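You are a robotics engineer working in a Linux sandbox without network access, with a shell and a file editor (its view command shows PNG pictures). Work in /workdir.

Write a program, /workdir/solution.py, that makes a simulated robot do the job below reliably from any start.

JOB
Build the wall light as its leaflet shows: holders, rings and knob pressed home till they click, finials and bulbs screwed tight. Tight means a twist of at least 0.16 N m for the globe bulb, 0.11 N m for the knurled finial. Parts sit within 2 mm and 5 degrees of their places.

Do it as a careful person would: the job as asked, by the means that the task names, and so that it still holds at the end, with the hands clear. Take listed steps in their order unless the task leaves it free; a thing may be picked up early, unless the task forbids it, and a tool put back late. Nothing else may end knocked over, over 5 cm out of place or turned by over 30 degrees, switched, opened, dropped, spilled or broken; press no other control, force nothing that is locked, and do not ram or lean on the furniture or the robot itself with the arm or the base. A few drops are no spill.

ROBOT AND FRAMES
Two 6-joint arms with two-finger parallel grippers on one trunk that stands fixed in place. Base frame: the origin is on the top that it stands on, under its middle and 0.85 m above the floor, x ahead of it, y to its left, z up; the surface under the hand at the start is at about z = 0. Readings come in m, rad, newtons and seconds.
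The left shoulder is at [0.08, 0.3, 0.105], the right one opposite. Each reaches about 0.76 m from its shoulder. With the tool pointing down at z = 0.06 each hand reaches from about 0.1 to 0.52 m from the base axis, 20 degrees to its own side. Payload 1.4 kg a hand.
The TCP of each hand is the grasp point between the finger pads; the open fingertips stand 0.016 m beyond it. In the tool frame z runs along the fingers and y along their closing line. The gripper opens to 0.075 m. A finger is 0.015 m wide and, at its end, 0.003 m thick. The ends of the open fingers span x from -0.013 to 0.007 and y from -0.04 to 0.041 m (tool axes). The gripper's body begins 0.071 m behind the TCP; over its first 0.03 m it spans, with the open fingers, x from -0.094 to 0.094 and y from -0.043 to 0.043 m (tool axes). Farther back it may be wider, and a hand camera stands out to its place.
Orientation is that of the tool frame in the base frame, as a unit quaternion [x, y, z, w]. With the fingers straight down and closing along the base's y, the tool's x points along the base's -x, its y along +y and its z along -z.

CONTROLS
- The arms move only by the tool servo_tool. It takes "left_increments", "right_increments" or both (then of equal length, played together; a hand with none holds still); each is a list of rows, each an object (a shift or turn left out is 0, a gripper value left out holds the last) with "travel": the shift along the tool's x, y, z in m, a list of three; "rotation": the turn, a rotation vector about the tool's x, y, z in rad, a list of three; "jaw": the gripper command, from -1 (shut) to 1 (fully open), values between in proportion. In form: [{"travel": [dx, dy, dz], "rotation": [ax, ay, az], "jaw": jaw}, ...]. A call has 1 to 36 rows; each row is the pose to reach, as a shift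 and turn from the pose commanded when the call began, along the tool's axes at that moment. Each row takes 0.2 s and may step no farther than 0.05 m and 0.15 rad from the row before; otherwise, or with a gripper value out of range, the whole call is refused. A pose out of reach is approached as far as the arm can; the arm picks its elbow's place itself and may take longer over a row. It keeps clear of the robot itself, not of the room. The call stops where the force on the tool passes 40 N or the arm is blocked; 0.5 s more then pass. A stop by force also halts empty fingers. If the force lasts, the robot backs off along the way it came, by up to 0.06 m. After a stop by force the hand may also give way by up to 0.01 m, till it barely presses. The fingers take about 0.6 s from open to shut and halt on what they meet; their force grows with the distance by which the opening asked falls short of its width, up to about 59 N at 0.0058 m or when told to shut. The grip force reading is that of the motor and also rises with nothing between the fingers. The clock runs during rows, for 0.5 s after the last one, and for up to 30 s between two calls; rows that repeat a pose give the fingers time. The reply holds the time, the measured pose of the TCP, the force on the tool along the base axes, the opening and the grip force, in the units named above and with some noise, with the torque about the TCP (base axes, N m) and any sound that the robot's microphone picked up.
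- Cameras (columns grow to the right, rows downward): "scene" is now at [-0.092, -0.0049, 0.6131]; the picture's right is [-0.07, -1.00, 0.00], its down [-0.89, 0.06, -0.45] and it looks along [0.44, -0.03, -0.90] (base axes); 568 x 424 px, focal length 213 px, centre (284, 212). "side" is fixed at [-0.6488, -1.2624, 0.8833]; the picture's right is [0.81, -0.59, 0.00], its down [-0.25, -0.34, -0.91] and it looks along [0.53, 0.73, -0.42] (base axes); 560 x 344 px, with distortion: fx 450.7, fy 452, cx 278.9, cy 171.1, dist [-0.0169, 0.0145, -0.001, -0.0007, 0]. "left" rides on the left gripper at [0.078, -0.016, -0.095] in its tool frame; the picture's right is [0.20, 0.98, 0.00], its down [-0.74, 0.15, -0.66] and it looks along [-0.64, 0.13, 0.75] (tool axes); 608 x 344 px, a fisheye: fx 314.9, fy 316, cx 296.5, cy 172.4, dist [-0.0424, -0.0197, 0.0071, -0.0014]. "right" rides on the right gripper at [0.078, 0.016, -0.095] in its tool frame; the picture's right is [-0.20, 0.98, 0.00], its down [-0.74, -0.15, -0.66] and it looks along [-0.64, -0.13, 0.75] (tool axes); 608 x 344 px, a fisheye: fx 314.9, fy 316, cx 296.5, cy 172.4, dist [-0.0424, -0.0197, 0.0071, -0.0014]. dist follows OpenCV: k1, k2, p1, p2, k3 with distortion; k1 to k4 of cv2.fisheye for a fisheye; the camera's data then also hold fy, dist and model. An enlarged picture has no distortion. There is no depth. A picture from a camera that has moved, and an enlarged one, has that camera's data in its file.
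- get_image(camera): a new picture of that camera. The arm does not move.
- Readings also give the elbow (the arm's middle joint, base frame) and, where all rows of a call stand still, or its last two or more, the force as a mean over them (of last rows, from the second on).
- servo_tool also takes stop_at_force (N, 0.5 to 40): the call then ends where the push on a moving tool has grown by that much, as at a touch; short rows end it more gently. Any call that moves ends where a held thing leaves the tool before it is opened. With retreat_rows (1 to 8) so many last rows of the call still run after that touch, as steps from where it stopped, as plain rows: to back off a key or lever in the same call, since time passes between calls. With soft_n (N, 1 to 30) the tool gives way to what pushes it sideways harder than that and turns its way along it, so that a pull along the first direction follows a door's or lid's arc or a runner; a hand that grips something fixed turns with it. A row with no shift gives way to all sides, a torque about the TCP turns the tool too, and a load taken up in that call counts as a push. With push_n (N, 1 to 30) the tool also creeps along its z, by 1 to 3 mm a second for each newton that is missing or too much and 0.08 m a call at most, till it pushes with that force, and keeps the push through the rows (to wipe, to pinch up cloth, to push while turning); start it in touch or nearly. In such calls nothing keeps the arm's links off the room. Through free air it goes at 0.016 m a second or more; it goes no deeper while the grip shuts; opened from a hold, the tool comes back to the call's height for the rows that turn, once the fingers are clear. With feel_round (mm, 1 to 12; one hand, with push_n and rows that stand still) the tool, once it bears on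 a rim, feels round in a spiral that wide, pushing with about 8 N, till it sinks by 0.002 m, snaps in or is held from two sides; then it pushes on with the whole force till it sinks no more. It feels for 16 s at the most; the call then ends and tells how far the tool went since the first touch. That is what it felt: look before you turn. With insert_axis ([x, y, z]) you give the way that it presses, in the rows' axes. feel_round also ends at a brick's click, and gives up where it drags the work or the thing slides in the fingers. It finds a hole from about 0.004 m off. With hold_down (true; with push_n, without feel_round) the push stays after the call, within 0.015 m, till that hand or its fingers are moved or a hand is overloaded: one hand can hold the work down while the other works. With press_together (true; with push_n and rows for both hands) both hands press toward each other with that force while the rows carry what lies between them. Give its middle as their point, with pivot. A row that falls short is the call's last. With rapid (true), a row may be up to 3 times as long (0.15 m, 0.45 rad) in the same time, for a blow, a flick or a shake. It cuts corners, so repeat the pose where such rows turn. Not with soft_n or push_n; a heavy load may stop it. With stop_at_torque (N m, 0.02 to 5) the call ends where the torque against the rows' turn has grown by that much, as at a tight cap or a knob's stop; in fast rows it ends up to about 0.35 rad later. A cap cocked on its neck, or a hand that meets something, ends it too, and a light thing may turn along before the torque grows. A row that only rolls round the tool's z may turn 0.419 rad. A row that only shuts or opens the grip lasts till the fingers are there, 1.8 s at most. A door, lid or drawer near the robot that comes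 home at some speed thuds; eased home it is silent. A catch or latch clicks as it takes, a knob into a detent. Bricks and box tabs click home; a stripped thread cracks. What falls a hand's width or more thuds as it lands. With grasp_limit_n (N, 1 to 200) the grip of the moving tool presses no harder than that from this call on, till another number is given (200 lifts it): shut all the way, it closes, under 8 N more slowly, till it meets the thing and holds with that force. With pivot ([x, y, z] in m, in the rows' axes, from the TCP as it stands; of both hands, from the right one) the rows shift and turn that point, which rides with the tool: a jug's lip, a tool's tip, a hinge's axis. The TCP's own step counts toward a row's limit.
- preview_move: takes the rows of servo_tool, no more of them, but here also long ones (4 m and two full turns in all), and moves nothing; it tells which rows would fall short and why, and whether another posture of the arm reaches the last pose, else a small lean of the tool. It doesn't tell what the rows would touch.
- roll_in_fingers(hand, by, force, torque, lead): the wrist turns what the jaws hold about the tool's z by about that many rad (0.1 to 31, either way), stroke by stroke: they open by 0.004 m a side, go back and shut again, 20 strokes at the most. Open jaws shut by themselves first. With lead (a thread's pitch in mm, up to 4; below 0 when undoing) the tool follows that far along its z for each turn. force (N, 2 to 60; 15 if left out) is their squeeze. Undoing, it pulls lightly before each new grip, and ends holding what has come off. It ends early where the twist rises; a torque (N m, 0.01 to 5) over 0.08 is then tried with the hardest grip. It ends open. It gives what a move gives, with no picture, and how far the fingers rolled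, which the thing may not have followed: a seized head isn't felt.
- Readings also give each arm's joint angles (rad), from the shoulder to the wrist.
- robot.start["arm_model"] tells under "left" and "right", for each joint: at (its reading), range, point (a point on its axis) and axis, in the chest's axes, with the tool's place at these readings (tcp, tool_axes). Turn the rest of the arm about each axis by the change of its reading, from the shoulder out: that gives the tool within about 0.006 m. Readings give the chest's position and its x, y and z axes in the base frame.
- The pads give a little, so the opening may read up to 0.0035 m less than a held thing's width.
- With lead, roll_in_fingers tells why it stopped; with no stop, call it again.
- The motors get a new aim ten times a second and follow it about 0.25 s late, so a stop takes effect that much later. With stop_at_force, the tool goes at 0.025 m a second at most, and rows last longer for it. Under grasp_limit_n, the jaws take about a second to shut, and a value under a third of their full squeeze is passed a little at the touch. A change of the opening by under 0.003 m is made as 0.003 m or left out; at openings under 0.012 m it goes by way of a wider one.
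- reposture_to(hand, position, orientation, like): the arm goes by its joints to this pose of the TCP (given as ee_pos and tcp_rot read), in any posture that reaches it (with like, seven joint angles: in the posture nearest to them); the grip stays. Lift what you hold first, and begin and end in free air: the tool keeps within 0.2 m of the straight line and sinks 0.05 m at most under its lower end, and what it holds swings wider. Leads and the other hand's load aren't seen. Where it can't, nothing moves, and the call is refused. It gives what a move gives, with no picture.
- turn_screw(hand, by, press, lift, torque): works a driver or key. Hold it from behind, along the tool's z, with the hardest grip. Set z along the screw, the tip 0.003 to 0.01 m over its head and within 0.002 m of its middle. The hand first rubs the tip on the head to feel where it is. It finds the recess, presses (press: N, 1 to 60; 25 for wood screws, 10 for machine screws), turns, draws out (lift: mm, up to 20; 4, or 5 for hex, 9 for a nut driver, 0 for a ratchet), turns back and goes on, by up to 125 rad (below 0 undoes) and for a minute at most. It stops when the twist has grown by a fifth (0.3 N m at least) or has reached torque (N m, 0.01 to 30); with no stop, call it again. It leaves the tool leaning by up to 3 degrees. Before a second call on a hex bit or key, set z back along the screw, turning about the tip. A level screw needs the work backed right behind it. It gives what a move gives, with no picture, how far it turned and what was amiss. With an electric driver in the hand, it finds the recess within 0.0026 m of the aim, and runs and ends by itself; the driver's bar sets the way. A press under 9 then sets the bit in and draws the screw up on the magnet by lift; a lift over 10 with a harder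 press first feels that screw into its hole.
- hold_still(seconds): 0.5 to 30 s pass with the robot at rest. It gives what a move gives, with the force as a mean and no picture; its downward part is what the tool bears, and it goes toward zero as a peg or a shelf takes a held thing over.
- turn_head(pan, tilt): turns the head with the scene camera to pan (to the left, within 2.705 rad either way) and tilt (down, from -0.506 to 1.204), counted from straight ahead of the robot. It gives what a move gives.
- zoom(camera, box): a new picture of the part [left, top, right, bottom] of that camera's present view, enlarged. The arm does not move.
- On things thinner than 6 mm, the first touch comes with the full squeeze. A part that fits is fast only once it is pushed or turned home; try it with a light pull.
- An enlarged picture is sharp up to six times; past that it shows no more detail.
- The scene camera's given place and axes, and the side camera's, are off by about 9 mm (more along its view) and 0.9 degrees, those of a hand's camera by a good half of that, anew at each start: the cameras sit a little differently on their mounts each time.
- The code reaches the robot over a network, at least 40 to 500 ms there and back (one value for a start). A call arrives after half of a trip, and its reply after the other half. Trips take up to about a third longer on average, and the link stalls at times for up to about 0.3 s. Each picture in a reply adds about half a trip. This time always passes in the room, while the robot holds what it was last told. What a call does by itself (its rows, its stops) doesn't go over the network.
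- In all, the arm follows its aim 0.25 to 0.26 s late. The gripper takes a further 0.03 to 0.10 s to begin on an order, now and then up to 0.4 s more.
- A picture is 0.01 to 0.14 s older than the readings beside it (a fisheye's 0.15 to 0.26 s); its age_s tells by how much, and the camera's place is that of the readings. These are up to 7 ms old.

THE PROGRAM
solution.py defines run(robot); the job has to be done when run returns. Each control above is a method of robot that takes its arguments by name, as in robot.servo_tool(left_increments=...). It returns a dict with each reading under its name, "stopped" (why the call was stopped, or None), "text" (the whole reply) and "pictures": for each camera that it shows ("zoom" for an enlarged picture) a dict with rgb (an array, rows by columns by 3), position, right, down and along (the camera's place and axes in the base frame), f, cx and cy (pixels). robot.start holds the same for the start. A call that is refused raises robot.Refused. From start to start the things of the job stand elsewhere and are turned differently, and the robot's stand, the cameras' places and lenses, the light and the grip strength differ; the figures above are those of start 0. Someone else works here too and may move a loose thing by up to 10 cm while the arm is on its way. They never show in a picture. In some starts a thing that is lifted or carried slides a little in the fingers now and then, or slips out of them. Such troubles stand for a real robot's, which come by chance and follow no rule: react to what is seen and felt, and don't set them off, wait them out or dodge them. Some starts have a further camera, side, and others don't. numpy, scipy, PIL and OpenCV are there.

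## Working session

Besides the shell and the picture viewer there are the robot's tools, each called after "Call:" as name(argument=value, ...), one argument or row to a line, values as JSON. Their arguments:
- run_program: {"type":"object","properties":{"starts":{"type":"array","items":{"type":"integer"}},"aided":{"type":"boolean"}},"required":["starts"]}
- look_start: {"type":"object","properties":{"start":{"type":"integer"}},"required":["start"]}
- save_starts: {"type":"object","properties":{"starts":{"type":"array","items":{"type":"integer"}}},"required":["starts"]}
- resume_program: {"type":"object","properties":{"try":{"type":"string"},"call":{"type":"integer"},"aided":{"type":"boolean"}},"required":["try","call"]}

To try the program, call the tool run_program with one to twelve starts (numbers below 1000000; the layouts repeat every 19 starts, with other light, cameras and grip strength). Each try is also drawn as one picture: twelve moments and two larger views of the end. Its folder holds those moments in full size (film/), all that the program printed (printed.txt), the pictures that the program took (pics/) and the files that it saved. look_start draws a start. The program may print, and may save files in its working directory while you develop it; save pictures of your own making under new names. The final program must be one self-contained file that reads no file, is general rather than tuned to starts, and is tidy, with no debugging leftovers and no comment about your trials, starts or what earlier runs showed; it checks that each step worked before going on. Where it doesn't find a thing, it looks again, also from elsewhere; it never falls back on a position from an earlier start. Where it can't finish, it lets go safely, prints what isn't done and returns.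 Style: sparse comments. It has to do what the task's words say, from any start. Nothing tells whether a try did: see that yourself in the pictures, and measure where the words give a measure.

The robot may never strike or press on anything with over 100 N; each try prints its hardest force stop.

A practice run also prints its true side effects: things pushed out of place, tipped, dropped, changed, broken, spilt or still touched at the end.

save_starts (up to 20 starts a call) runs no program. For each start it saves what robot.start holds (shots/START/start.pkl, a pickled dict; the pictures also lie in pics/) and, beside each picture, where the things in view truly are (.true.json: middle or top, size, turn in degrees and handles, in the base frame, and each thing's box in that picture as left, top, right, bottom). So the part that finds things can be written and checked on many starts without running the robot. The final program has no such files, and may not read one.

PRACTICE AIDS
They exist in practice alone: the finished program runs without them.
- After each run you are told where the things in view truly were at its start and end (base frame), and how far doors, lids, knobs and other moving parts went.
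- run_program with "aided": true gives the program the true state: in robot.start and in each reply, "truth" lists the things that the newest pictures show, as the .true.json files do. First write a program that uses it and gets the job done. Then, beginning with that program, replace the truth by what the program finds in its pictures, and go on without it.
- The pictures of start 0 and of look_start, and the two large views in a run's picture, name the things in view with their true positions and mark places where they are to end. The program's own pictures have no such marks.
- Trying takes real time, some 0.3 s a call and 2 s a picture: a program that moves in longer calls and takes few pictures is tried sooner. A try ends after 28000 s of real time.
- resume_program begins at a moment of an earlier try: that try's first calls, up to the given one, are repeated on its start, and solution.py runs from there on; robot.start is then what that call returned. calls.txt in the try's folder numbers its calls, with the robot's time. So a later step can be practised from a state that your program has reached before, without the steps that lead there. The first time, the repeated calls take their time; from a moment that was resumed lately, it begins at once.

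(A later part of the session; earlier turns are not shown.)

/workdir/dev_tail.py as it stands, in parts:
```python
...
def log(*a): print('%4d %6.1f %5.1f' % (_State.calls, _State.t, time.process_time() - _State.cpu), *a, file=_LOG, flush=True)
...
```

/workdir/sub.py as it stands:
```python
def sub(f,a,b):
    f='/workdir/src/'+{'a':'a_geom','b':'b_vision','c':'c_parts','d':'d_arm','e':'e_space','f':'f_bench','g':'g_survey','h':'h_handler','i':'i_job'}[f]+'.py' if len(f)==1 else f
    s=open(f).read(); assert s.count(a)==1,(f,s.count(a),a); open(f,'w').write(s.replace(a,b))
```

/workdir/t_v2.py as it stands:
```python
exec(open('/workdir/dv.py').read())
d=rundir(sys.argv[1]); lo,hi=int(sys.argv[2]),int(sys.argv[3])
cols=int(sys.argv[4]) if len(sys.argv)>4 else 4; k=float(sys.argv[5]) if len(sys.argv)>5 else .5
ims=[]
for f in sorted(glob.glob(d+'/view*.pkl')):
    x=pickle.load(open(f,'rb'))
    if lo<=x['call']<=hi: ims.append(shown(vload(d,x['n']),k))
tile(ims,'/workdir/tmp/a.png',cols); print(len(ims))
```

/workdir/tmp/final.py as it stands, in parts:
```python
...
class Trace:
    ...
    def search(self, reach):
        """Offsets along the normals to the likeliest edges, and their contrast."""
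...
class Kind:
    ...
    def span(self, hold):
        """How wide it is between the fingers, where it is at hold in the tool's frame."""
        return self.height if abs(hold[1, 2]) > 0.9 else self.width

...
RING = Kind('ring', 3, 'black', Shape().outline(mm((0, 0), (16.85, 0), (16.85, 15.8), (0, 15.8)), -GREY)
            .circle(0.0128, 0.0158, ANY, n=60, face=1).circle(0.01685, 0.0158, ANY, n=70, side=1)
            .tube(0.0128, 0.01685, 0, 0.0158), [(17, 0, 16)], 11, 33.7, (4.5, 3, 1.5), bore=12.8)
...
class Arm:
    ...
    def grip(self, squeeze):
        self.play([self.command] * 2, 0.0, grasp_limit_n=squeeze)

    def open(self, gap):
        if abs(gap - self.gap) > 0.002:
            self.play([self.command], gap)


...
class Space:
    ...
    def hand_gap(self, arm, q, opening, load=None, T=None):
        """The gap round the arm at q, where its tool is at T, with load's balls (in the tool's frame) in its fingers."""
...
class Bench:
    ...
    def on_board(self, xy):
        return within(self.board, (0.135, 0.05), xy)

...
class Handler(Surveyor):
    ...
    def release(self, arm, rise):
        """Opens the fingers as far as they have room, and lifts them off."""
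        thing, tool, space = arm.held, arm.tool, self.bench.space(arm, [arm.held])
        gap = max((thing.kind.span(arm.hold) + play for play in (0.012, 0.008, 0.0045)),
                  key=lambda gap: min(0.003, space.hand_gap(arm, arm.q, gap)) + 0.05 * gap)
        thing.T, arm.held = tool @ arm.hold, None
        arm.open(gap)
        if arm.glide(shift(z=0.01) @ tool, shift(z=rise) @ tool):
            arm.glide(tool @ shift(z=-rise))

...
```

View /workdir/tmp/a.png

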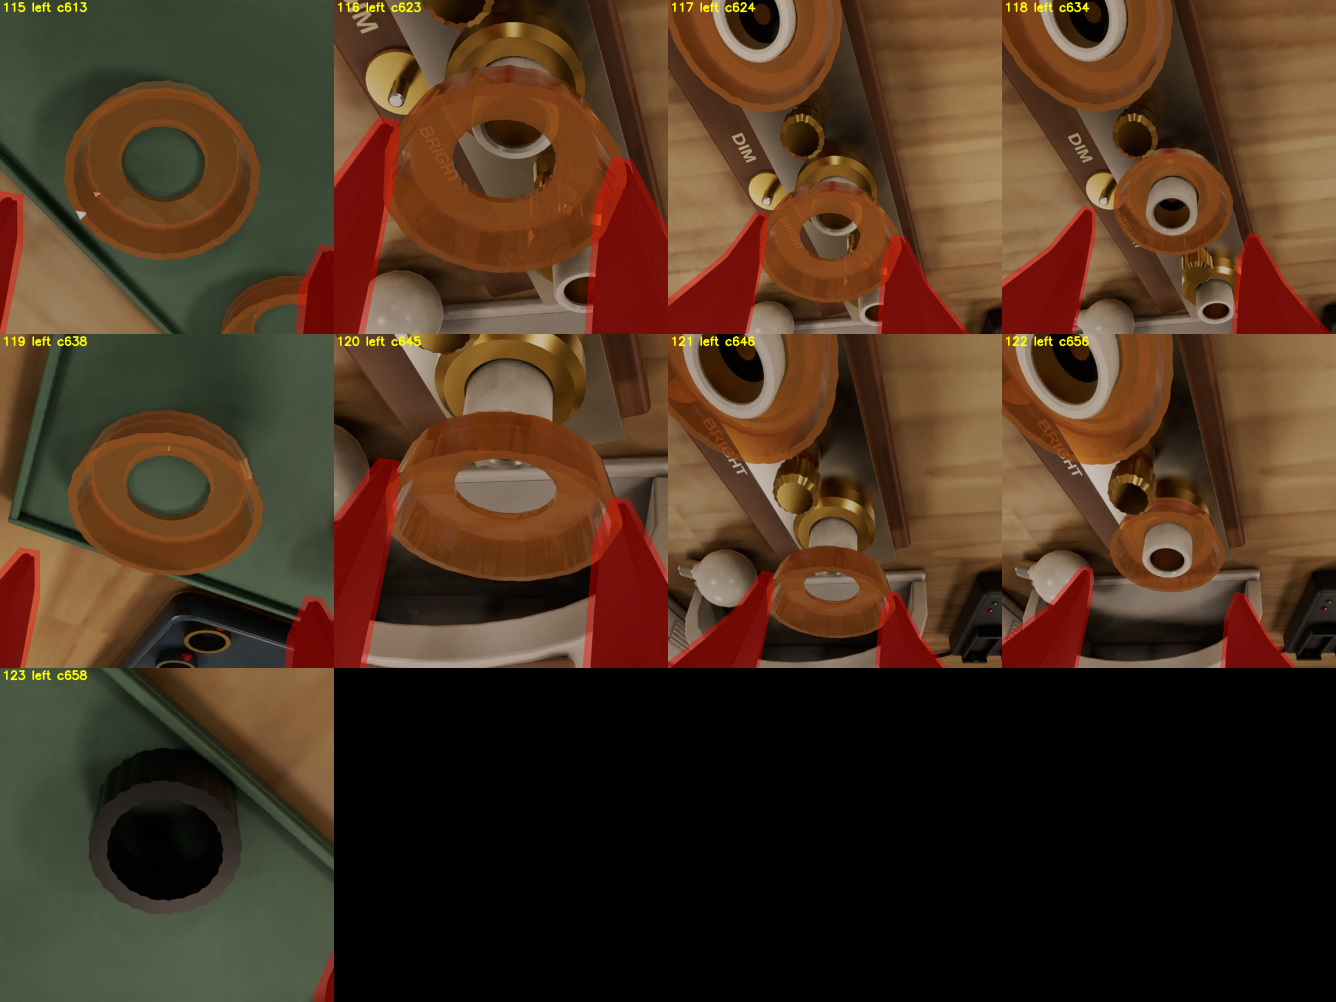

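```bash
cd /workdir; python3 - <<'E'
import glob,re,collections
st=collections.defaultdict(list)
for f in sorted(glob.glob('runs/0[34][2347]_*/log.txt')):
    if f[5:8] not in ('037','042','043','044'): continue
    kind=lean=None; tp=0
    for l in open(f):
        w=l.split()
        if len(w)<4: continue
        if w[3]=='plan': kind=w[4]; lean=int(re.search(r'lean (-?\d+)',l)[1]); direct='direct' in l
        if w[3]=='release':
            d=(float(w[4])-float(w[5]))*1e3
            if d>1.0: print(f[5:17],w[0],kind,lean,direct,w[4][:6],w[5],'dt %.1f'%(float(w[1])-tp))
            if kind=='ring' and direct: st[lean].append(round(float(w[5])*1e3))
        if 'pop' in l or 'crack' in l: print(f[5:17],kind,l.strip()[:100])
        try: tp=float(w[1])
        except: pass
for k in sorted(st): print(k,len(st[k]),collections.Counter(st[k]))
E
python3 t_v2.py 44:47 755 776 3 0.6
```

```text
037_start58/ 382 finial 0 True 0.0297 0.0276 dt 3.7
037_start58/ 623 finial 0 True 0.0297 0.0273 dt 3.0
037_start58/ 979 bulb 30 True 0.06 0.0585 dt 2.3
037_start58/ 1069 bulb 30 True 0.06 0.0576 dt 4.9
037_start58/ 1146 bulb 30 True 0.06 0.0576 dt 3.9
037_start60/ 450 finial 0 True 0.0297 0.0274 dt 3.5
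037_start60/ 563 finial 0 True 0.0297 0.0274 dt 3.0
037_start60/ 818 bulb 12 True 0.06 0.0582 dt 2.2
037_start60/ 905 bulb 30 True 0.06 0.0574 dt 3.7
037_start60/ 968 bulb 36 True 0.06 0.0582 dt 3.0
037_start60/ 1002 bulb 36 True 0.06 0.0577 dt 4.2
037_start61/ 442 finial 0 True 0.0297 0.0276 dt 2.4
037_start61/ 540 finial 0 True 0.0297 0.0276 dt 3.4
037_start61/ 826 bulb 42 True 0.06 0.0579 dt 2.9
037_start61/ 900 bulb 36 True 0.06 0.0579 dt 2.8
037_start61/ 1015 bulb 30 True 0.06 0.0576 dt 3.4
037_start62/ 451 finial 0 True 0.0297 0.0273 dt 2.4
037_start62/ 621 finial 0 True 0.0297 0.0273 dt 2.4
037_start62/ 921 bulb 12 True 0.06 0.0585 dt 3.6
037_start62/ 971 bulb 24 True 0.06 0.0585 dt 3.9
037_start62/ 1058 bulb 24 True 0.06 0.0577 dt 4.1
037_start63/ 531 finial 0 True 0.0297 0.0274 dt 2.0
037_start63/ 711 finial 0 True 0.0297 0.0276 dt 3.0
037_start63/ 1120 bulb 30 True 0.06 0.0576 dt 2.2
037_start63/ 1201 bulb 30 True 0.06 0.0578 dt 4.4
037_start63/ 1272 bulb 30 True 0.06 0.0578 dt 4.1
037_start64/ 428 finial 0 True 0.0297 0.0275 dt 3.9
037_start64/ 632 finial 0 True 0.0297 0.0275 dt 3.0
037_start64/ 886 bulb 12 True 0.06 0.0574 dt 4.2
037_start64/ 962 bulb 30 True 0.06 0.0577 dt 4.8
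037_start64/ 1039 bulb 30 True 0.06 0.0583 dt 3.3
037_start67/ 328 finial 0 True 0.0297 0.0274 dt 2.1
037_start67/ 536 finial 0 True 0.0297 0.0276 dt 2.3
037_start67/ 813 bulb 12 True 0.06 0.0576 dt 3.0
037_start67/ 864 bulb 36 True 0.06 0.0576 dt 4.4
037_start67/ 914 bulb 30 True 0.06 0.0578 dt 4.3
037_start68/ 349 finial 0 True 0.0297 0.0276 dt 3.0
037_start68/ 428 finial 0 True 0.0297 0.0273 dt 2.6
037_start68/ 766 bulb 18 True 0.06 0.0573 dt 3.0
037_start68/ 885 bulb 42 True 0.06 0.0577 dt 2.4
037_start69/ 406 finial 0 True 0.0297 0.0276 dt 3.5
037_start69/ 468 finial 6 True 0.0297 0.0276 dt 5.1
037_start69/ 897 bulb 54 True 0.06 0.0584 dt 2.1
037_start69/ 932 bulb 54 True 0.06 0.0576 dt 5.1
037_start69/ 1012 bulb 30 True 0.06 0.0582 dt 3.6
037_start69/ 1094 bulb 36 True 0.06 0.0576 dt 3.7
042_start70/ 438 finial 0 True 0.0297 0.0274 dt 2.4
042_start70/ 656 finial 0 True 0.0297 0.0274 dt 3.0
042_start70/ 931 bulb 18 True 0.06 0.0578 dt 2.4
042_start70/ 1006 bulb 30 True 0.06 0.0583 dt 2.8
042_start70/ 1154 bulb 30 True 0.06 0.0578 dt 2.4
042_start71/ 362 finial 0 True 0.0297 0.0274 dt 4.5
042_start71/ 472 finial 0 True 0.0297 0.0274 dt 3.1
042_start71/ 745 bulb 18 True 0.06 0.0578 dt 3.2
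042_start71/ 835 bulb 30 True 0.06 0.0578 dt 3.9
042_start71/ 955 bulb 36 True 0.06 0.0574 dt 2.9
042_start72/ 424 finial 0 True 0.0297 0.0276 dt 3.3
042_start72/ 505 finial 0 True 0.0297 0.0276 dt 3.9
042_start72/ 723 ring 24 True 0.0382 0.0372 dt 4.9
042_start72/ 778 bulb 12 True 0.06 0.0576 dt 4.0
042_start72/ 836 bulb 18 True 0.06 0.0578 dt 2.7
042_start72/ 901 bulb 30 True 0.06 0.0583 dt 3.7
042_start73/ 326 finial 0 True 0.0297 0.0276 dt 2.9
042_start73/ 401 finial 6 True 0.0297 0.0274 dt 7.2
042_start73/ 663 bulb 12 True 0.06 0.0575 dt 3.7
042_start73/ 720 bulb 30 True 0.06 0.058 dt 3.3
042_start73/ 843 bulb 42 True 0.06 0.0575 dt 2.5
042_start74/ 401 finial 0 True 0.0297 0.0274 dt 2.3
042_start74/ 572 finial 0 True 0.0297 0.0275 dt 3.1
042_start75/ 377 finial 0 True 0.0297 0.0276 dt 3.5
042_start75/ 488 finial 0 True 0.0297 0.0273 dt 4.4
042_start75/ 674 ring 0 True 0.0382 0.036 dt 3.1
042_start75/ 773 bulb 12 True 0.06 0.0585 dt 3.6
042_start75/ 819 bulb 12 True 0.06 0.0576 dt 4.9
042_start75/ 948 bulb 30 True 0.06 0.0582 dt 3.9
042_start76/ 446 finial 0 True 0.0297 0.0275 dt 2.8
042_start76/ 533 finial 0 True 0.0297 0.0275 dt 3.8
042_start76/ 827 bulb 18 True 0.06 0.0576 dt 3.6
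042_start76/ 906 bulb 30 True 0.06 0.0579 dt 4.4
042_start76/ 983 bulb 42 True 0.06 0.0576 dt 2.8
042_start77/ 414 finial 0 True 0.0297 0.0275 dt 3.6
042_start77/ 500 finial 0 True 0.0297 0.0274 dt 4.2
042_start77/ 865 bulb 30 True 0.06 0.0578 dt 2.7
042_start77/ 951 bulb 30 True 0.06 0.0583 dt 2.6
042_start77/ 1023 bulb 30 True 0.06 0.0575 dt 2.6
042_start78/ 432 finial 0 True 0.0297 0.0274 dt 2.6
042_start78/ 609 finial 0 True 0.0297 0.0276 dt 3.1
042_start78/ 840 ring 12 True 0.0382 0.0368 dt 3.8
042_start78/ 919 bulb 24 True 0.06 0.058 dt 2.6
042_start78/ 1009 bulb 54 True 0.06 0.0576 dt 2.0
042_start78/ 1043 bulb -24 True 0.06 0.058 dt 2.9
042_start78/ 1086 bulb -24 True 0.06 0.0578 dt 4.2
042_start79/ 476 finial 0 True 0.0297 0.0276 dt 3.9
042_start79/ 570 finial 0 True 0.0297 0.0276 dt 4.2
042_start79/ 839 bulb 12 True 0.06 0.0577 dt 3.6
042_start79/ 956 bulb 36 True 0.06 0.0577 dt 4.5
042_start79/ 1038 bulb 48 True 0.06 0.0585 dt 4.6
042_start79/ 1076 bulb 48 True 0.06 0.0585 dt 4.3
042_start80/ 365 finial 0 True 0.0297 0.0273 dt 3.3
042_start80/ 469 finial 0 True 0.0297 0.0276 dt 3.8
042_start80/ 777 bulb 54 True 0.06 0.0579 dt 3.7
042_start80/ 857 bulb 36 True 0.06 0.0576 dt 3.0
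042_start80/ 1003 bulb 30 True 0.06 0.0576 dt 3.1
042_start81/ 369 finial 0 True 0.0297 0.0275 dt 4.7
042_start81/ 454 finial 0 True 0.0297 0.0275 dt 7.5
042_start81/ 698 ring 0 True 0.0382 0.036 dt 3.6
042_start81/ 778 bulb 12 True 0.06 0.0575 dt 5.4
042_start81/ 827 bulb 24 True 0.06 0.0581 dt 4.2
042_start81/ 897 bulb 30 True 0.06 0.0585 dt 4.0
043_start40/ 449 finial 0 True 0.0297 0.0277 dt 2.8
043_start40/ 645 finial 0 True 0.0297 0.0277 dt 2.4
043_start40/ 927 bulb 30 True 0.06 0.0573 dt 3.6
043_start40/ 1034 bulb 30 True 0.06 0.0577 dt 2.8
043_start43/ 435 finial 0 True 0.0297 0.0276 dt 2.7
043_start43/ 519 finial 0 True 0.0297 0.0276 dt 6.4
043_start43/ 712 ring 0 True 0.0382 0.0361 dt 2.8
043_start43/ 813 bulb 12 True 0.06 0.0581 dt 4.0
043_start43/ 867 bulb 24 True 0.06 0.0576 dt 4.2
043_start43/ 944 bulb 30 True 0.06 0.0583 dt 2.7
043_start82/ 449 finial 0 True 0.0297 0.0276 dt 2.1
043_start82/ 644 finial 0 True 0.0297 0.0276 dt 3.2
043_start82/ 923 bulb 30 True 0.06 0.0574 dt 2.1
043_start82/ 964 bulb 30 True 0.06 0.0578 dt 5.1
043_start82/ 1042 bulb 30 True 0.06 0.0576 dt 4.3
043_start82/ 1116 bulb 30 True 0.06 0.0576 dt 4.4
043_start83/ 435 finial 0 True 0.0297 0.0276 dt 3.2
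043_start83/ 553 finial 0 True 0.0297 0.0276 dt 3.8
043_start83/ 816 bulb 12 True 0.06 0.0582 dt 4.0
043_start83/ 877 bulb 54 True 0.06 0.058 dt 3.6
043_start83/ 987 bulb 30 True 0.06 0.0584 dt 2.8
043_start85/ 429 finial 0 True 0.0297 0.0276 dt 4.7
043_start86/ 395 finial 0 True 0.0297 0.0275 dt 1.9
043_start86/ 590 finial 0 True 0.0297 0.0275 dt 2.0
043_start86/ 863 bulb 12 True 0.06 0.058 dt 3.4
043_start86/ 912 bulb 30 True 0.06 0.0583 dt 4.2
043_start86/ 978 bulb 42 True 0.06 0.0574 dt 2.8
043_start87/ 385 finial 0 True 0.0297 0.0275 dt 2.7
043_start87/ 567 finial 0 True 0.0297 0.0275 dt 3.9
043_start87/ 871 bulb 18 True 0.06 0.0575 dt 3.5
043_start87/ 996 bulb 30 True 0.06 0.0575 dt 1.9
043_start87/ 1024 bulb 48 True 0.06 0.0575 dt 4.2
043_start87/ 1065 bulb 48 True 0.06 0.0585 dt 3.3
043_start88/ 427 finial 0 True 0.0297 0.0274 dt 2.2
043_start88/ 498 finial 6 True 0.0297 0.0274 dt 3.9
043_start88/ 831 bulb 42 True 0.06 0.0573 dt 2.1
043_start88/ 908 bulb 30 True 0.06 0.0585 dt 3.5
043_start88/ 996 bulb 36 True 0.06 0.0577 dt 3.5
043_start90/ 499 finial 0 True 0.0297 0.0275 dt 2.9
043_start90/ 715 finial 0 True 0.0297 0.0275 dt 3.7
043_start90/ 1002 bulb 18 True 0.06 0.0579 dt 3.3
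043_start90/ 1097 bulb 30 True 0.06 0.0579 dt 3.2
043_start90/ 1243 bulb 36 True 0.06 0.0576 dt 2.8
043_start92/ 305 finial 0 True 0.0297 0.0275 dt 2.9
043_start92/ 367 finial 6 True 0.0297 0.0275 dt 3.9
043_start92/ 646 bulb 12 True 0.06 0.0576 dt 2.9
043_start92/ 697 bulb 24 True 0.06 0.0576 dt 4.5
043_start92/ 822 bulb 42 True 0.06 0.0582 dt 2.2
043_start93/ 530 finial 0 True 0.0297 0.0274 dt 3.0
043_start93/ 636 finial 0 True 0.0297 0.0276 dt 3.0
043_start93/ 932 bulb 24 True 0.06 0.0578 dt 2.8
043_start93/ 991 bulb 30 True 0.06 0.0583 dt 2.5
043_start93/ 1069 bulb 30 True 0.06 0.0578 dt 1.8
044_start106 311 finial 0 True 0.0297 0.0275 dt 2.3
044_start106 404 finial 0 True 0.0297 0.0275 dt 4.5
044_start106 697 bulb 18 True 0.06 0.0584 dt 2.2
044_start106 805 bulb 30 True 0.06 0.0582 dt 3.4
044_start106 850 bulb 48 True 0.06 0.0578 dt 2.7
044_start106 889 bulb 48 True 0.06 0.0584 dt 5.1
044_start109 370 finial 0 True 0.0297 0.0273 dt 2.2
044_start109 482 finial 0 True 0.0297 0.0277 dt 2.7
044_start109 697 ring 18 True 0.0382 0.0371 dt 3.4
044_start109 750 bulb 18 True 0.06 0.0577 dt 2.4
044_start109 843 bulb 30 True 0.06 0.0577 dt 2.0
044_start109 980 bulb 36 True 0.06 0.0577 dt 2.3
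044_start38/ 463 finial 0 True 0.0297 0.0275 dt 2.7
044_start38/ 544 finial 0 True 0.0297 0.0275 dt 4.0
044_start38/ 828 bulb 18 True 0.06 0.0583 dt 3.7
044_start38/ 899 bulb 30 True 0.06 0.0578 dt 3.3
044_start38/ 973 bulb 42 True 0.06 0.0578 dt 3.5
044_start39/ 302 finial 0 True 0.0297 0.0276 dt 4.5
044_start39/ 483 finial 0 True 0.0297 0.0276 dt 2.0
044_start39/ 843 bulb 30 True 0.06 0.0575 dt 2.8
044_start39/ 918 bulb 30 True 0.06 0.0575 dt 3.6
044_start39/ 990 bulb 30 True 0.06 0.0575 dt 2.8
044_start41/ 356 finial 0 True 0.0297 0.0276 dt 4.6
044_start41/ 520 finial 0 True 0.0297 0.0276 dt 3.2
044_start41/ 772 bulb 12 True 0.06 0.0578 dt 4.4
044_start41/ 896 bulb 36 True 0.06 0.0584 dt 2.6
044_start41/ 970 bulb 30 True 0.06 0.0578 dt 4.3
044_start42/ 369 finial 0 True 0.0297 0.0275 dt 3.1
044_start42/ 468 finial 0 True 0.0297 0.0275 dt 3.4
044_start42/ 751 bulb 54 True 0.06 0.0579 dt 3.5
044_start42/ 823 bulb 30 True 0.06 0.0579 dt 4.6
044_start42/ 985 bulb 30 True 0.06 0.0579 dt 2.2
044_start46/ 476 finial 0 True 0.0297 0.0274 dt 4.0
044_start46/ 640 finial 0 True 0.0297 0.0274 dt 3.8
044_start46/ 814 ring 0 True 0.0457 0.042 dt 3.5
044_start46/ 907 bulb 12 True 0.06 0.0582 dt 4.7
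044_start46/ 955 bulb 12 True 0.06 0.0577 dt 4.8
044_start46/ 1051 bulb 24 True 0.06 0.0585 dt 3.0
044_start47/ 410 finial 0 True 0.0297 0.0275 dt 3.1
044_start47/ 516 finial 0 True 0.0297 0.0275 dt 3.9
044_start47/ 770 ring 24 True 0.0417 0.036 dt 8.3
044_start47/ ring 771 1672.8 115.5    * servo_tool None ['heard: pop']
044_start89/ 372 finial 0 True 0.0297 0.0275 dt 3.4
044_start89/ 561 finial 0 True 0.0297 0.0275 dt 3.4
044_start89/ 856 bulb 12 True 0.06 0.0575 dt 4.2
044_start89/ 931 bulb 30 True 0.06 0.0583 dt 3.5
044_start89/ 1054 bulb 30 True 0.06 0.0583 dt 3.8
044_start91/ 329 finial 0 True 0.0297 0.0273 dt 3.7
044_start91/ 599 finial 0 True 0.0297 0.0275 dt 2.8
044_start91/ 909 bulb 12 True 0.06 0.058 dt 2.4
044_start91/ 969 bulb 18 True 0.06 0.0584 dt 4.0
044_start91/ 1031 bulb 30 True 0.06 0.0578 dt 3.0
044_start94/ 431 finial 0 True 0.0297 0.0276 dt 3.2
044_start94/ 535 finial 0 True 0.0297 0.0275 dt 1.9
044_start94/ 811 bulb 12 True 0.06 0.0578 dt 3.9
044_start94/ 861 bulb 12 True 0.06 0.0583 dt 3.6
044_start94/ 1012 bulb 30 True 0.06 0.0578 dt 2.2
044_start97/ 392 finial 0 True 0.0297 0.0273 dt 2.9
044_start97/ 502 finial 0 True 0.0297 0.0273 dt 5.3
044_start97/ 799 bulb 30 True 0.06 0.0577 dt 3.9
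044_start97/ 879 bulb 54 True 0.06 0.0583 dt 2.2
044_start97/ 915 bulb -18 True 0.06 0.0577 dt 2.4
044_start97/ 962 bulb -18 True 0.06 0.0577 dt 4.7
-6 2 Counter({39: 1, 38: 1})
0 83 Counter({38: 64, 39: 9, 46: 5, 36: 3, 42: 2})
6 6 Counter({38: 5, 39: 1})
12 22 Counter({38: 18, 39: 3, 37: 1})
18 13 Counter({38: 11, 45: 1, 37: 1})
24 9 Counter({38: 7, 37: 1, 36: 1})
6
```

View /workdir/tmp/a.png

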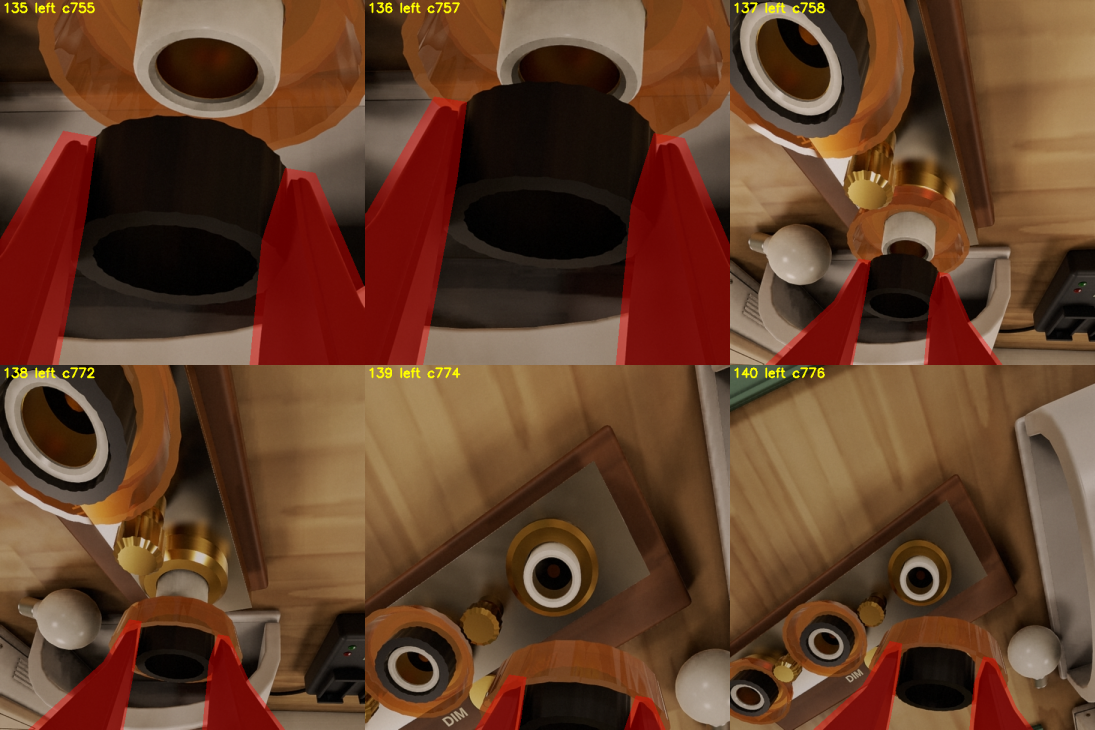

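```bash
cd /workdir && cat > tmp/e4.py <<'E'
exec(open('sub.py').read())
sub('h','''        """Opens the fingers as far as they have room, and lifts them off."""
        thing, tool, space = arm.held, arm.tool, self.bench.space(arm, [arm.held])
        gap = max((thing.kind.span(arm.hold) + play for play in (0.012, 0.008, 0.0045)),
                  key=lambda gap: min(0.003, space.hand_gap(arm, arm.q, gap)) + 0.05 * gap)
        thing.T, arm.held = tool @ arm.hold, None
        arm.open(gap)
        log('release', gap, arm.opening)
''','''        """Opens the fingers as far as they have room, never so far that they wedge in a shade, and lifts them off."""
        thing, tool, space, width = arm.held, arm.tool, self.bench.space(arm, [arm.held]), arm.held.kind.span(arm.hold)
        plays = (0.003,) if thing.kind is RING and self.bench.on_board(tool[:2, 3]) else (0.012, 0.008, 0.0045)
        thing.T, arm.held = tool @ arm.hold, None
        arm.open(width + max(plays, key=lambda play: min(0.003, space.hand_gap(arm, arm.q, width + play)) + 0.05 * play))
        log('release', arm.gap, arm.opening)
        if arm.opening < arm.gap - 0.001:
            narrower = max(arm.opening - 0.001, width + 0.0005)
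            arm.grip(8)
            arm.open(narrower)
            log('eased', arm.gap, arm.opening)
''')
E
python3 tmp/e4.py
for s in 89:ring 97:knob; do grep -B16 -A3 "FAILED ${s#*:}" runs/044_start${s%:*}/log.txt | cut -c1-150; echo; done;  for s in 97 106; do grep -B14 -A1 "FAILED bulb" runs/044_start$s/log.txt | cut -c1-130; echo; done
```

```text
 736 1825.5 104.3 plan ring left direct cost 1.67 [316.31 -90.04  12.05] lean 0 0.28 0.050 1.25 0.040 [279.03 196.46  67.  ] 0.001
 738 1835.8 104.6 refind ring [np.float64(0.89)] [-0.5   0.55  0.66] [ 0. -0.  1.] True
 742 1843.0 104.6 at part None [0.11 0.11 0.91] [ 3.1 -6.   1.7]
 743 1845.0 104.6 gripped 0.0328 28.2 [0.37 0.39 0.67]
 746 1853.0 105.2 held ring 0.96 [-0.55  0.11  0.17  0.07 -0.5   0.  ] 0.96 [-0.59  0.12  0.22 -0.26 -1.33  0.  ]
 747 1853.0 105.6 board 0.65 661 [-0.51 -0.19 -0.27  0.98  2.77 -1.25]
 751 1862.6 105.6 probe [-0.17  0.45 17.16] [ 2.38 -0.94  6.84] 14.2 [-0.3 -0.3  3.8]
 753 1865.6 105.6 press 6 [ 1.48 -0.5   6.4 ] [ 1.5 -1.  12.1] 0.0325
 754 1867.8 105.6 press 12 [ 1.2  -0.62  5.86] [ 0.5  0.1 16.5] 0.0325
 755 1870.4 105.6 press 18 [ 1.82 -0.72  5.54] [-0.8 -1.3 22.7] 0.0325
 756 1873.2 105.6 press 24 [ 1.25 -0.74  3.31] [-0.9  0.4 26. ] 0.0325
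 757 1876.2 105.6 press 29 [0.43 0.01 1.54] [-1.4  0.  29.3] 0.0325
 758 1879.4 105.7 press 33 [ 0.57 -0.11  0.83] [-1.1 -0.4 33.3] 0.0325
 760 1883.0 105.7 release 0.045700000000000005 0.0455
 762 1885.2 106.1 board 0.62 737 [-0.09  0.23 -0.11 -0.48  2.59 -1.25]
 762 1885.2 106.2 place 0.93 175 (array([ 0.07, -0.33,  1.69,  2.59,  1.19, -0.  ]), array([ 0.09, -0.37]))
 762 1885.2 106.2 FAILED ring (0.0, 0.013) False
 762 1885.2 108.9 retake left [279.3  196.33  68.69]
 764 1890.9 109.4 board 0.61 802 [-0.09  0.05 -0.46  1.57 -1.61 -0.82]
 764 1890.9 109.5 place 0.94 177 (array([ 0.45, -0.23,  1.85,  2.19,  4.57, -0.  ]), array([ 0.52, -0.26]))

 971 2260.3 141.1 gripped 0.0205 55.2 [-0.08 -0.06 -1.08]
 974 2269.0 141.8 held knob 0.06 [-2.11 -0.17 -1.26  0.09 -0.18  0.  ] 0.08 [-2.01  0.03 -1.61 -0.02 -9.73 -0.  ]
 976 2272.2 142.3 held knob 0.94 [ 0.27  0.45 -2.39 -0.93  5.21 -0.01] 0.96 [ 0.45  0.41 -2.61 -1.14  7.67 -0.01]
 978 2275.4 142.8 held knob
 979 2275.4 143.3 board 0.6 373 [-0.61  0.53  0.65 -4.79  0.86  4.09]
 984 2284.6 143.3 probe [ 0.15  0.2  14.5 ] [-0.46  0.06  0.94] 12.0 [ 0.8 -0.6  4.1]
 986 2287.7 143.3 press 6 [-0.27 -0.2   0.43] [ 2.  -1.9  7.5] 0.0205
 987 2289.8 143.3 press 12 [-0.09 -0.22 -0.05] [ 0.1 -1.8 15.5] 0.0205
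 988 2292.5 143.4 press 18 [-0.74 -0.4  -0.75] [-0.3 -1.1 18.8] 0.0205
 989 2295.4 143.4    * servo_tool None ['heard: snap']
 989 2295.4 143.4 press 24 [-1.57 -0.32 -1.66] [-2.6  0.1 23. ] 0.0205
 991 2298.8 143.4 release 0.0338 0.0335
 993 2300.7 143.9 board 0.59 379 [-0.13 -1.11  0.64 -6.13  2.41 -0.51]
 993 2300.7 144.0 place None None False
 995 2304.1 144.6 board 0.62 509 [ 0.15 -0.11  1.1  -4.53  1.88 -3.84]
 995 2304.1 144.6 place 0.87 74 (array([ 0.02, -0.36,  4.07,  2.38,  0.16,  0.  ]), array([ 0.03, -0.41]))
 996 2307.0 144.6 FAILED knob (0.0, -0.033) True
 996 2307.0 147.0 retake left [242.24  79.2   36.07]
 998 2311.3 147.6 board 0.59 349 [-0.65 -0.15  1.35  0.07  1.05  1.82]
 998 2311.3 147.6 place 0.62 63 (array([-0.02, -0.17, -0.56,  2.21, -0.17, -0.  ]), array([-0.03, -0.21]))

 883 2054.9 133.9 refind bulb [np.float64(0.99), np.float64(0.99)] [ 3.33 -2.92 -0.03] [-0.57 -0.75  0.34] True
 885 2060.5 134.2 refind bulb [np.float64(0.66)] [-0.91  0.94 -0.17] [-0.57 -0.75  0.34] False
 890 2067.8 134.2 at part None [0.76 0.12 0.56] [0.5 0.7 2.1]
 891 2069.6 134.2 gripped 0.0465 15.3 [ 0.68 -0.13  0.24]
 894 2076.9 134.6 held bulb 0.94 [-0.71 -0.12 -0.71 -0.01 -0.02 -0.  ] 0.91 [-0.7  -0.12 -0.73 -0.01 -0.03 -0.  ]
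 895 2076.9 135.2 board 0.76 453 [-0.96  0.24  0.07  1.56 -0.37  6.17]
 900 2085.3 135.2 probe [ 1.42  0.3  24.91] [ 0.7   0.63 11.56] 18.2 [2.7 1.8 1.6]
 900 2085.3 135.2 sweep -0.1 0.30000000000000004
 905 2094.3 135.2 stroke 22 False  [-0.1   0.04  2.03] [-0.08 -0.05  0.05] 0.0468
 909 2101.9 135.2 stroke 45 False  [-0.57  0.13 -1.11] [ 0.02 -0.02  0.09] 0.0468
 913 2110.5 135.2 stroke 68 False  [-0.89  0.54 -1.01] [-0.04  0.06  0.1 ] 0.0468
 915 2112.9 135.2 release 0.06 0.0577
 917 2114.8 135.8 board 0.65 358 [ 0.58  0.39 -0.16  0.25  0.39  0.07]
 917 2114.8 135.9 place 0.94 113 (array([ 0.13,  0.03,  8.63,  0.25,  3.67, -0.  ]), array([0.4 , 0.01]))
 917 2114.8 135.9 FAILED bulb (0.08, 0.013) False
 917 2114.8 135.9 retake left [327.53  45.27 113.63]

 816 1857.3 103.7 at part None [-0.25  0.   -0.24] [ 0.6 -1.5  1.2]
 817 1859.9 103.7 gripped 0.0464 16.5 [-0.64 -0.24 -2.67]
 820 1867.3 104.2 held bulb 0.94 [  2.32  -0.13  -1.4   23.75  15.24 -26.39] 0.95 [  2.35  -0.12  -1.46  24.01  14.22 -26.68]
 822 1869.4 104.5 held bulb 0.94 [ 0.   -0.03 -0.05 -0.56  3.04  0.8 ] 0.94 [ 0.   -0.03 -0.05 -0.54  3.27  0.8 ]
 823 1869.4 105.1 board 0.54 327 [-0.63  0.33  0.52  1.81 -0.5  -1.88]
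 828 1877.5 105.1 probe [ 0.58  0.17 17.91] [ 0.08 -0.13  8.72] 18.2 [3.8 6.1 3.6]
 828 1877.5 105.1 sweep -0.1 0.2
 835 1889.2 105.1 stroke 16 False  [-0.28 -1.54 -0.23] [ 0.03 -0.12  0.12] 0.0468
 840 1898.8 105.2 stroke 33 False  [-0.2  -0.28  0.52] [0.01 0.01 0.1 ] 0.0466
 844 1906.0 105.2 stroke 50 False  [ 0.05 -0.4  -0.07] [ 0.1  -0.12  0.1 ] 0.0464
 848 1913.3 105.2 stroke 67 False  [ 0.3  -0.2   0.02] [-0.14  0.07  0.1 ] 0.0468
 850 1916.0 105.2 release 0.06 0.0578
 852 1918.0 105.8 board 0.48 275 [-0.28  0.8   0.99  1.76 -0.74  1.79]
 852 1918.0 105.9 place 0.94 150 (array([ 0.15,  0.04,  7.74, -1.09,  0.05, -0.  ]), array([0.15, 0.12]))
 852 1918.0 105.9 FAILED bulb (0.08, 0.013) False
 852 1918.0 105.9 retake left [339.38 258.16 112.74]
```

```bash
cd /workdir && awk '$1>=1033' runs/044_start91/log.txt | cut -c1-150 | head -50; awk '$1>=212 && $1<=266' runs/044_start47/log.txt | cut -c1-150
```

```text
 [-0.    1.   -0.    0.  ]
 [ 0.01  0.    1.    0.01]
 [ 0.    0.    0.    1.  ]] [array([[ 1.  ,  0.01,  0.  ,  0.32],
       [-0.01,  1.  ,  0.  ,  0.35]]), array([[ 1.  , -0.03,  0.  ,  0.32],
       [ 0.03,  1.  ,  0.  , -0.23]])]
1033 2243.2 116.1 board 0.5 338 [ 0.02  0.21 -0.28 -1.81  1.06 -2.08]
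1033 2243.2 116.2 place 0.75 106 (array([-0.05, -0.06,  0.38,  1.85, -1.62, -0.  ]), array([-0.17, -0.2 ]))
1033 2243.2 116.2 DONE bulb (0.08, 0.013) True
1033 2243.2 116.2 == checkpoint bulb2 call 1033
1033 2243.2 119.9 plan knob left direct cost 1.15 [174.2  329.95   9.4 ] lean 0 0.58 0.028 0.58 0.038 [303.02  25.95  32.  ] 0.001
1036 2255.8 120.1    * preview_move None ["left hand would fall short: row 10, 11, 12 (row 10: the arm would meet the robot's body; short by 0.016 m a
1036 2255.8 123.9 plan knob left direct cost 1.20 [174.2  329.95   9.4 ] lean 0 0.63 0.028 0.58 0.038 [303.02  25.95  32.  ] 0.001
1037 2255.8 124.0    * preview_move None ["left hand would fall short: row 25, 26, 27 (row 25: the arm would meet the robot's body; short by 0.034 m a
1037 2255.8 127.8 plan knob left direct cost 1.41 [174.2  329.95   9.4 ] lean -6 0.73 0.028 0.58 0.038 [303.02  25.95  32.  ] 0.001
1038 2255.8 127.9    * preview_move None ["left hand would fall short: row 25, 26, 27 (row 25: the arm would meet the robot's body; short by 0.034 m a
1038 2255.8 131.7 plan knob left direct cost 1.59 [174.2  329.95   9.4 ] lean -12 0.44 0.028 0.65 0.038 [303.02  25.95  32.  ] 0.001
1039 2255.8 131.7    * preview_move None ["left hand would fall short: row 10, 11, 12 (row 10: the arm would meet the robot's body; short by 0.006 m a
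1039 2255.8 135.7 plan knob left direct cost 1.70 [174.2  329.95   9.4 ] lean 0 1.12 0.026 0.58 0.038 [303.02  25.95  32.  ] 0.001
1040 2255.8 135.7    * preview_move None ["left hand would fall short: row 10, 11, 12 (row 10: the arm would meet the robot's body; short by 0.019 m a
1040 2255.8 139.6 plan knob left direct cost 1.80 [174.2  329.95   9.4 ] lean 0 0.92 0.028 0.58 0.038 [303.02  25.95  32.  ] 0.001
1041 2255.8 139.6    * preview_move None ["left hand would fall short: row 19, 20 (row 19: the arm would meet the robot's body; short by 0.019 m and 0
1041 2255.8 143.5 plan knob left direct cost 1.81 [174.2  329.95   9.4 ] lean 0 0.93 0.028 0.58 0.038 [303.02  25.95  32.  ] 0.001
1042 2255.8 143.5    * preview_move None ["left hand would fall short: row 10, 11, 12 (row 10: the arm would meet the robot's body; short by 0.003 m a
1042 2255.8 147.5 plan knob left direct cost 1.83 [174.2  329.95   9.4 ] lean 6 0.69 0.028 1.03 0.038 [303.02  25.95  32.  ] 0.001
1043 2255.8 147.7    * preview_move None ["left hand would fall short: row 25, 26, 27 (row 25: the arm would meet the robot's body; short by 0.033 m a
1043 2255.8 151.6 plan knob left direct cost 1.86 [174.2  329.95   9.4 ] lean 0 0.98 0.028 0.58 0.038 [303.02  25.95  32.  ] 0.001
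1044 2255.8 151.7    * preview_move None ["left hand would fall short: row 23, 24, 25 (row 23: the arm would meet the robot's body; short by 0.01 m an
1044 2255.8 155.7 plan knob left direct cost 1.95 [174.2  329.95   9.4 ] lean 0 1.08 0.028 0.58 0.038 [303.02  25.95  32.  ] 0.001
1045 2255.8 155.7    * preview_move None ["left hand would fall short: row 20, 21, 22 (row 20: the arm would meet the robot's body; short by 0.009 m a
1045 2255.8 159.6 plan knob left direct cost 1.95 [174.2  329.95   9.4 ] lean 0 1.38 0.026 0.58 0.038 [303.02  25.95  32.  ] 0.001
1046 2255.8 159.7    * preview_move None ["left hand would fall short: row 10, 11, 12 (row 10: the arm would meet the robot's body; short by 0.02 m an
1046 2255.8 163.6 plan knob left direct cost 1.97 [174.2  329.95   9.4 ] lean -12 1.07 0.026 0.69 0.038 [303.02  25.95  32.  ] 0.001
1047 2255.8 163.7    * preview_move None ["left hand would fall short: row 10, 11, 12 (row 10: the arm would meet the robot's body; short by 0.02 m an
1047 2255.8 167.6 plan knob left direct cost 2.05 [174.2  329.95   9.4 ] lean -6 1.36 0.026 0.58 0.038 [303.02  25.95  32.  ] 0.001
1048 2255.8 167.6    * preview_move None ["left hand would fall short: row 10, 11, 12 (row 10: the arm would meet the robot's body; short by 0.024 m a
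1048 2255.8 171.7 plan knob left direct cost 2.18 [174.2  329.95   9.4 ] lean -18 0.76 0.028 0.80 0.038 [303.02  25.95  32.  ] 0.001
1049 2255.8 171.8    * preview_move None ["left hand would fall short: row 25, 26, 27 (row 25: the arm would meet the robot's body; short by 0.034 m a
1049 2255.8 175.7 plan knob left direct cost 2.36 [174.2  329.95   9.4 ] lean 6 1.04 0.026 1.06 0.038 [303.02  25.95  32.  ] 0.001
1050 2255.8 175.7    * preview_move None ["left hand would fall short: row 10, 11, 12 (row 10: the arm would meet the robot's body; short by 0.016 m a
1050 2255.8 179.5 plan knob left direct cost 2.49 [174.2  329.95   9.4 ] lean -12 1.34 0.026 0.65 0.038 [303.02  25.95  32.  ] 0.001
1053 2321.6 179.8 refind knob [np.float64(0.83)] [ 0.37 -1.82 -0.59] [-0.  0.  1.] True
1060 2330.0 179.8 at part None [-0.69 -0.15 -0.41] [ 0.   0.8 -0.2]
1061 2331.3 179.8 gripped 0.0206 53.1 [-0.29  0.14 -0.62]
1064 2340.3 180.5 held knob 0.33 [-0.45  0.21 -0.4   0.07  0.05  0.02] 0.36 [ -3.27   0.62   2.61  -0.75 166.26  -0.16]
1066 2342.4 180.9 held knob 0.31 [-0.27  0.22 -0.55  0.1  -0.13  0.02] 0.43 [ -3.27   0.86   2.29   1.21 235.66   0.23]
1067 2342.4 181.5 board 0.56 283 [-0.58  0.28 -0.07 -1.61  3.86  3.44]
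1072 2351.4 181.5 probe [-0.48 -0.13 14.6 ] [-0.45 -0.65 -1.65] 12.0 [-1.3  1.   2.7]
1074 2354.4 181.5 press 6 [-0.33 -1.53 -1.88] [ 2.6 -3.5  6.7] 0.0206
1075 2356.7 181.5 press 12 [-0.59 -0.91 -2.97] [ 2.7 -5.5 12.4] 0.0206
1076 2359.7 181.5 press 18 [-0.85 -1.43 -3.77] [-2.4  2.5 11.7] 0.0206
 212  385.2  56.5 board 0.74 404 [-0.95  0.69 -0.2   1.6   4.26 -0.56]
 212  385.2  56.6 place 0.82 157 (array([ -0.26,   0.06,   1.32, -16.74, -38.09,  -0.  ]), array([-2.2 ,  0.91]))
 212  385.2  56.6 DONE holder (0.08, 0.013) True
 212  385.2  56.6 == checkpoint holder2 call 212
 212  385.2  56.8 plan plate left direct cost 0.57 [410.77 490.31  14.  ] lean 0 0.35 0.062 0.21 0.066 [307.4  213.09  36.  ] 0.001
 214  390.5  57.0 refind plate [np.float64(0.9)] [ 0.    0.26 -1.27] [-0.  0.  1.] True
 217  395.2  57.0 at part None [-0.52 -0.54 -0.61] [-4.2 -4.1 -1. ]
 218  397.0  57.0 gripped 0.0558 30.0 [ 0.48  0.43 -0.79]
 221  402.7  57.6 held plate 0.89 [-0.34  0.05  3.96  3.61 -3.57 -0.9 ] 0.88 [-0.34  0.06  4.05  2.1  -4.36 -0.85]
 223  404.7  58.1 held plate 0.87 [ 0.15 -0.    0.02  0.98 -0.57 -0.11] 0.90 [-0.43  0.05  0.24  0.66  0.45 -0.34]
 224  404.7  58.3 board 0.87 173 [-0.45 -0.41  0.02  0.03 -0.39 -3.82]
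 227  408.2  58.8 held plate 0.88 [-0.46  0.04  0.08  1.82  1.2   0.07] 0.88 [-0.48  0.03  0.08  1.54  1.32  0.03]
 228  408.2  58.9 board 0.81 189 [0.27 0.21 0.11 0.05 1.26 2.45]
 232  412.9  58.9 hover [ 0.11  0.07 34.99  0.99  0.02  4.38]
 234  423.9  59.0 wiggle [32.8 26.8] [ 1.96 -0.75 30.93] [ 0.4 -0.5  0.5]
 236  436.1  59.0 wiggle [32.43 26.8 ] [ 2.26 -0.79 29.12] [-2.7  0.4 -1. ]
 237  442.7  59.0 wiggle [26.8 16. ] [ 2.5  -0.75 25.26] [ 0.9 -2.   6.5]
 239  451.4  59.0 wiggle [26.76 16.  ] [ 2.37 -0.96 24.89] [-0.8  0.2  6. ]
 240  457.7  59.1 wiggle [26.39 16.  ] [ 2.32 -0.89 24.9 ] [ 1.6 -2.2  6. ]
 241  465.5  59.1 wiggle [26.4 16. ] [ 2.02 -0.89 24.92] [ 2.6 -0.6  6.9]
 242  472.6  59.1 wiggle [24.92 33.8 ] [ 0.85  0.29 31.65] [-1.4 -0.2 -2.8]
 245  475.1  59.6 held plate 0.43 [ -0.23  -0.28   1.54   0.24 -37.14   7.49] 0.90 [  0.03  -0.01   0.02   1.22 -86.6    1.26]
 246  475.1  59.7 board 0.93 153 [-0.26 -0.46 -0.01  0.05  0.52 -3.23]
 249  478.6  60.2 held plate 0.90 [ 0.03 -0.04 -0.   -1.86 -0.65 -0.39] 0.90 [ 0.03 -0.04 -0.   -1.88 -0.67 -0.39]
 250  478.6  60.4 board 0.75 186 [-0.26  0.38  0.04 -0.08  2.31  2.23]
 254  483.4  60.4 hover [ 0.17 -0.77 34.76 -1.98 -0.38 -3.1 ]
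 256  497.8  60.4 wiggle [32.8 26.8] [-0.92 -0.58 26.87] [-2.9  1.1 -2.2]
 257  504.2  60.4 wiggle [26.8 16. ] [-0.93 -0.87 15.77] [-1.9  0.7 -1.4]
 262  538.5  60.5 wiggle [16. -3.] [-0.38 -0.6   0.29] [-0.5  1.5  1.6]
 264  540.6  60.5 release 0.068 0.0677
 266  542.7  60.8 board 0.75 426 [-0.32  0.16 -0.12 -1.16  2.28  2.09]
 266  542.7  60.9 place 0.8 211 (array([-0.46, -0.21,  2.23,  0.96,  7.19, -0.01]), array([-0.34, -0.22]))
 266  542.7  60.9 DONE plate (0.0, 0.013) True
 266  542.7  60.9 == checkpoint plate0 call 266
 266  542.7  61.2 plan finial left direct cost 0.05 [355.69 443.96  28.54] lean 0 0.01 0.034 0.04 0.034 [267.59 204.48  69.  ] 0.001
```

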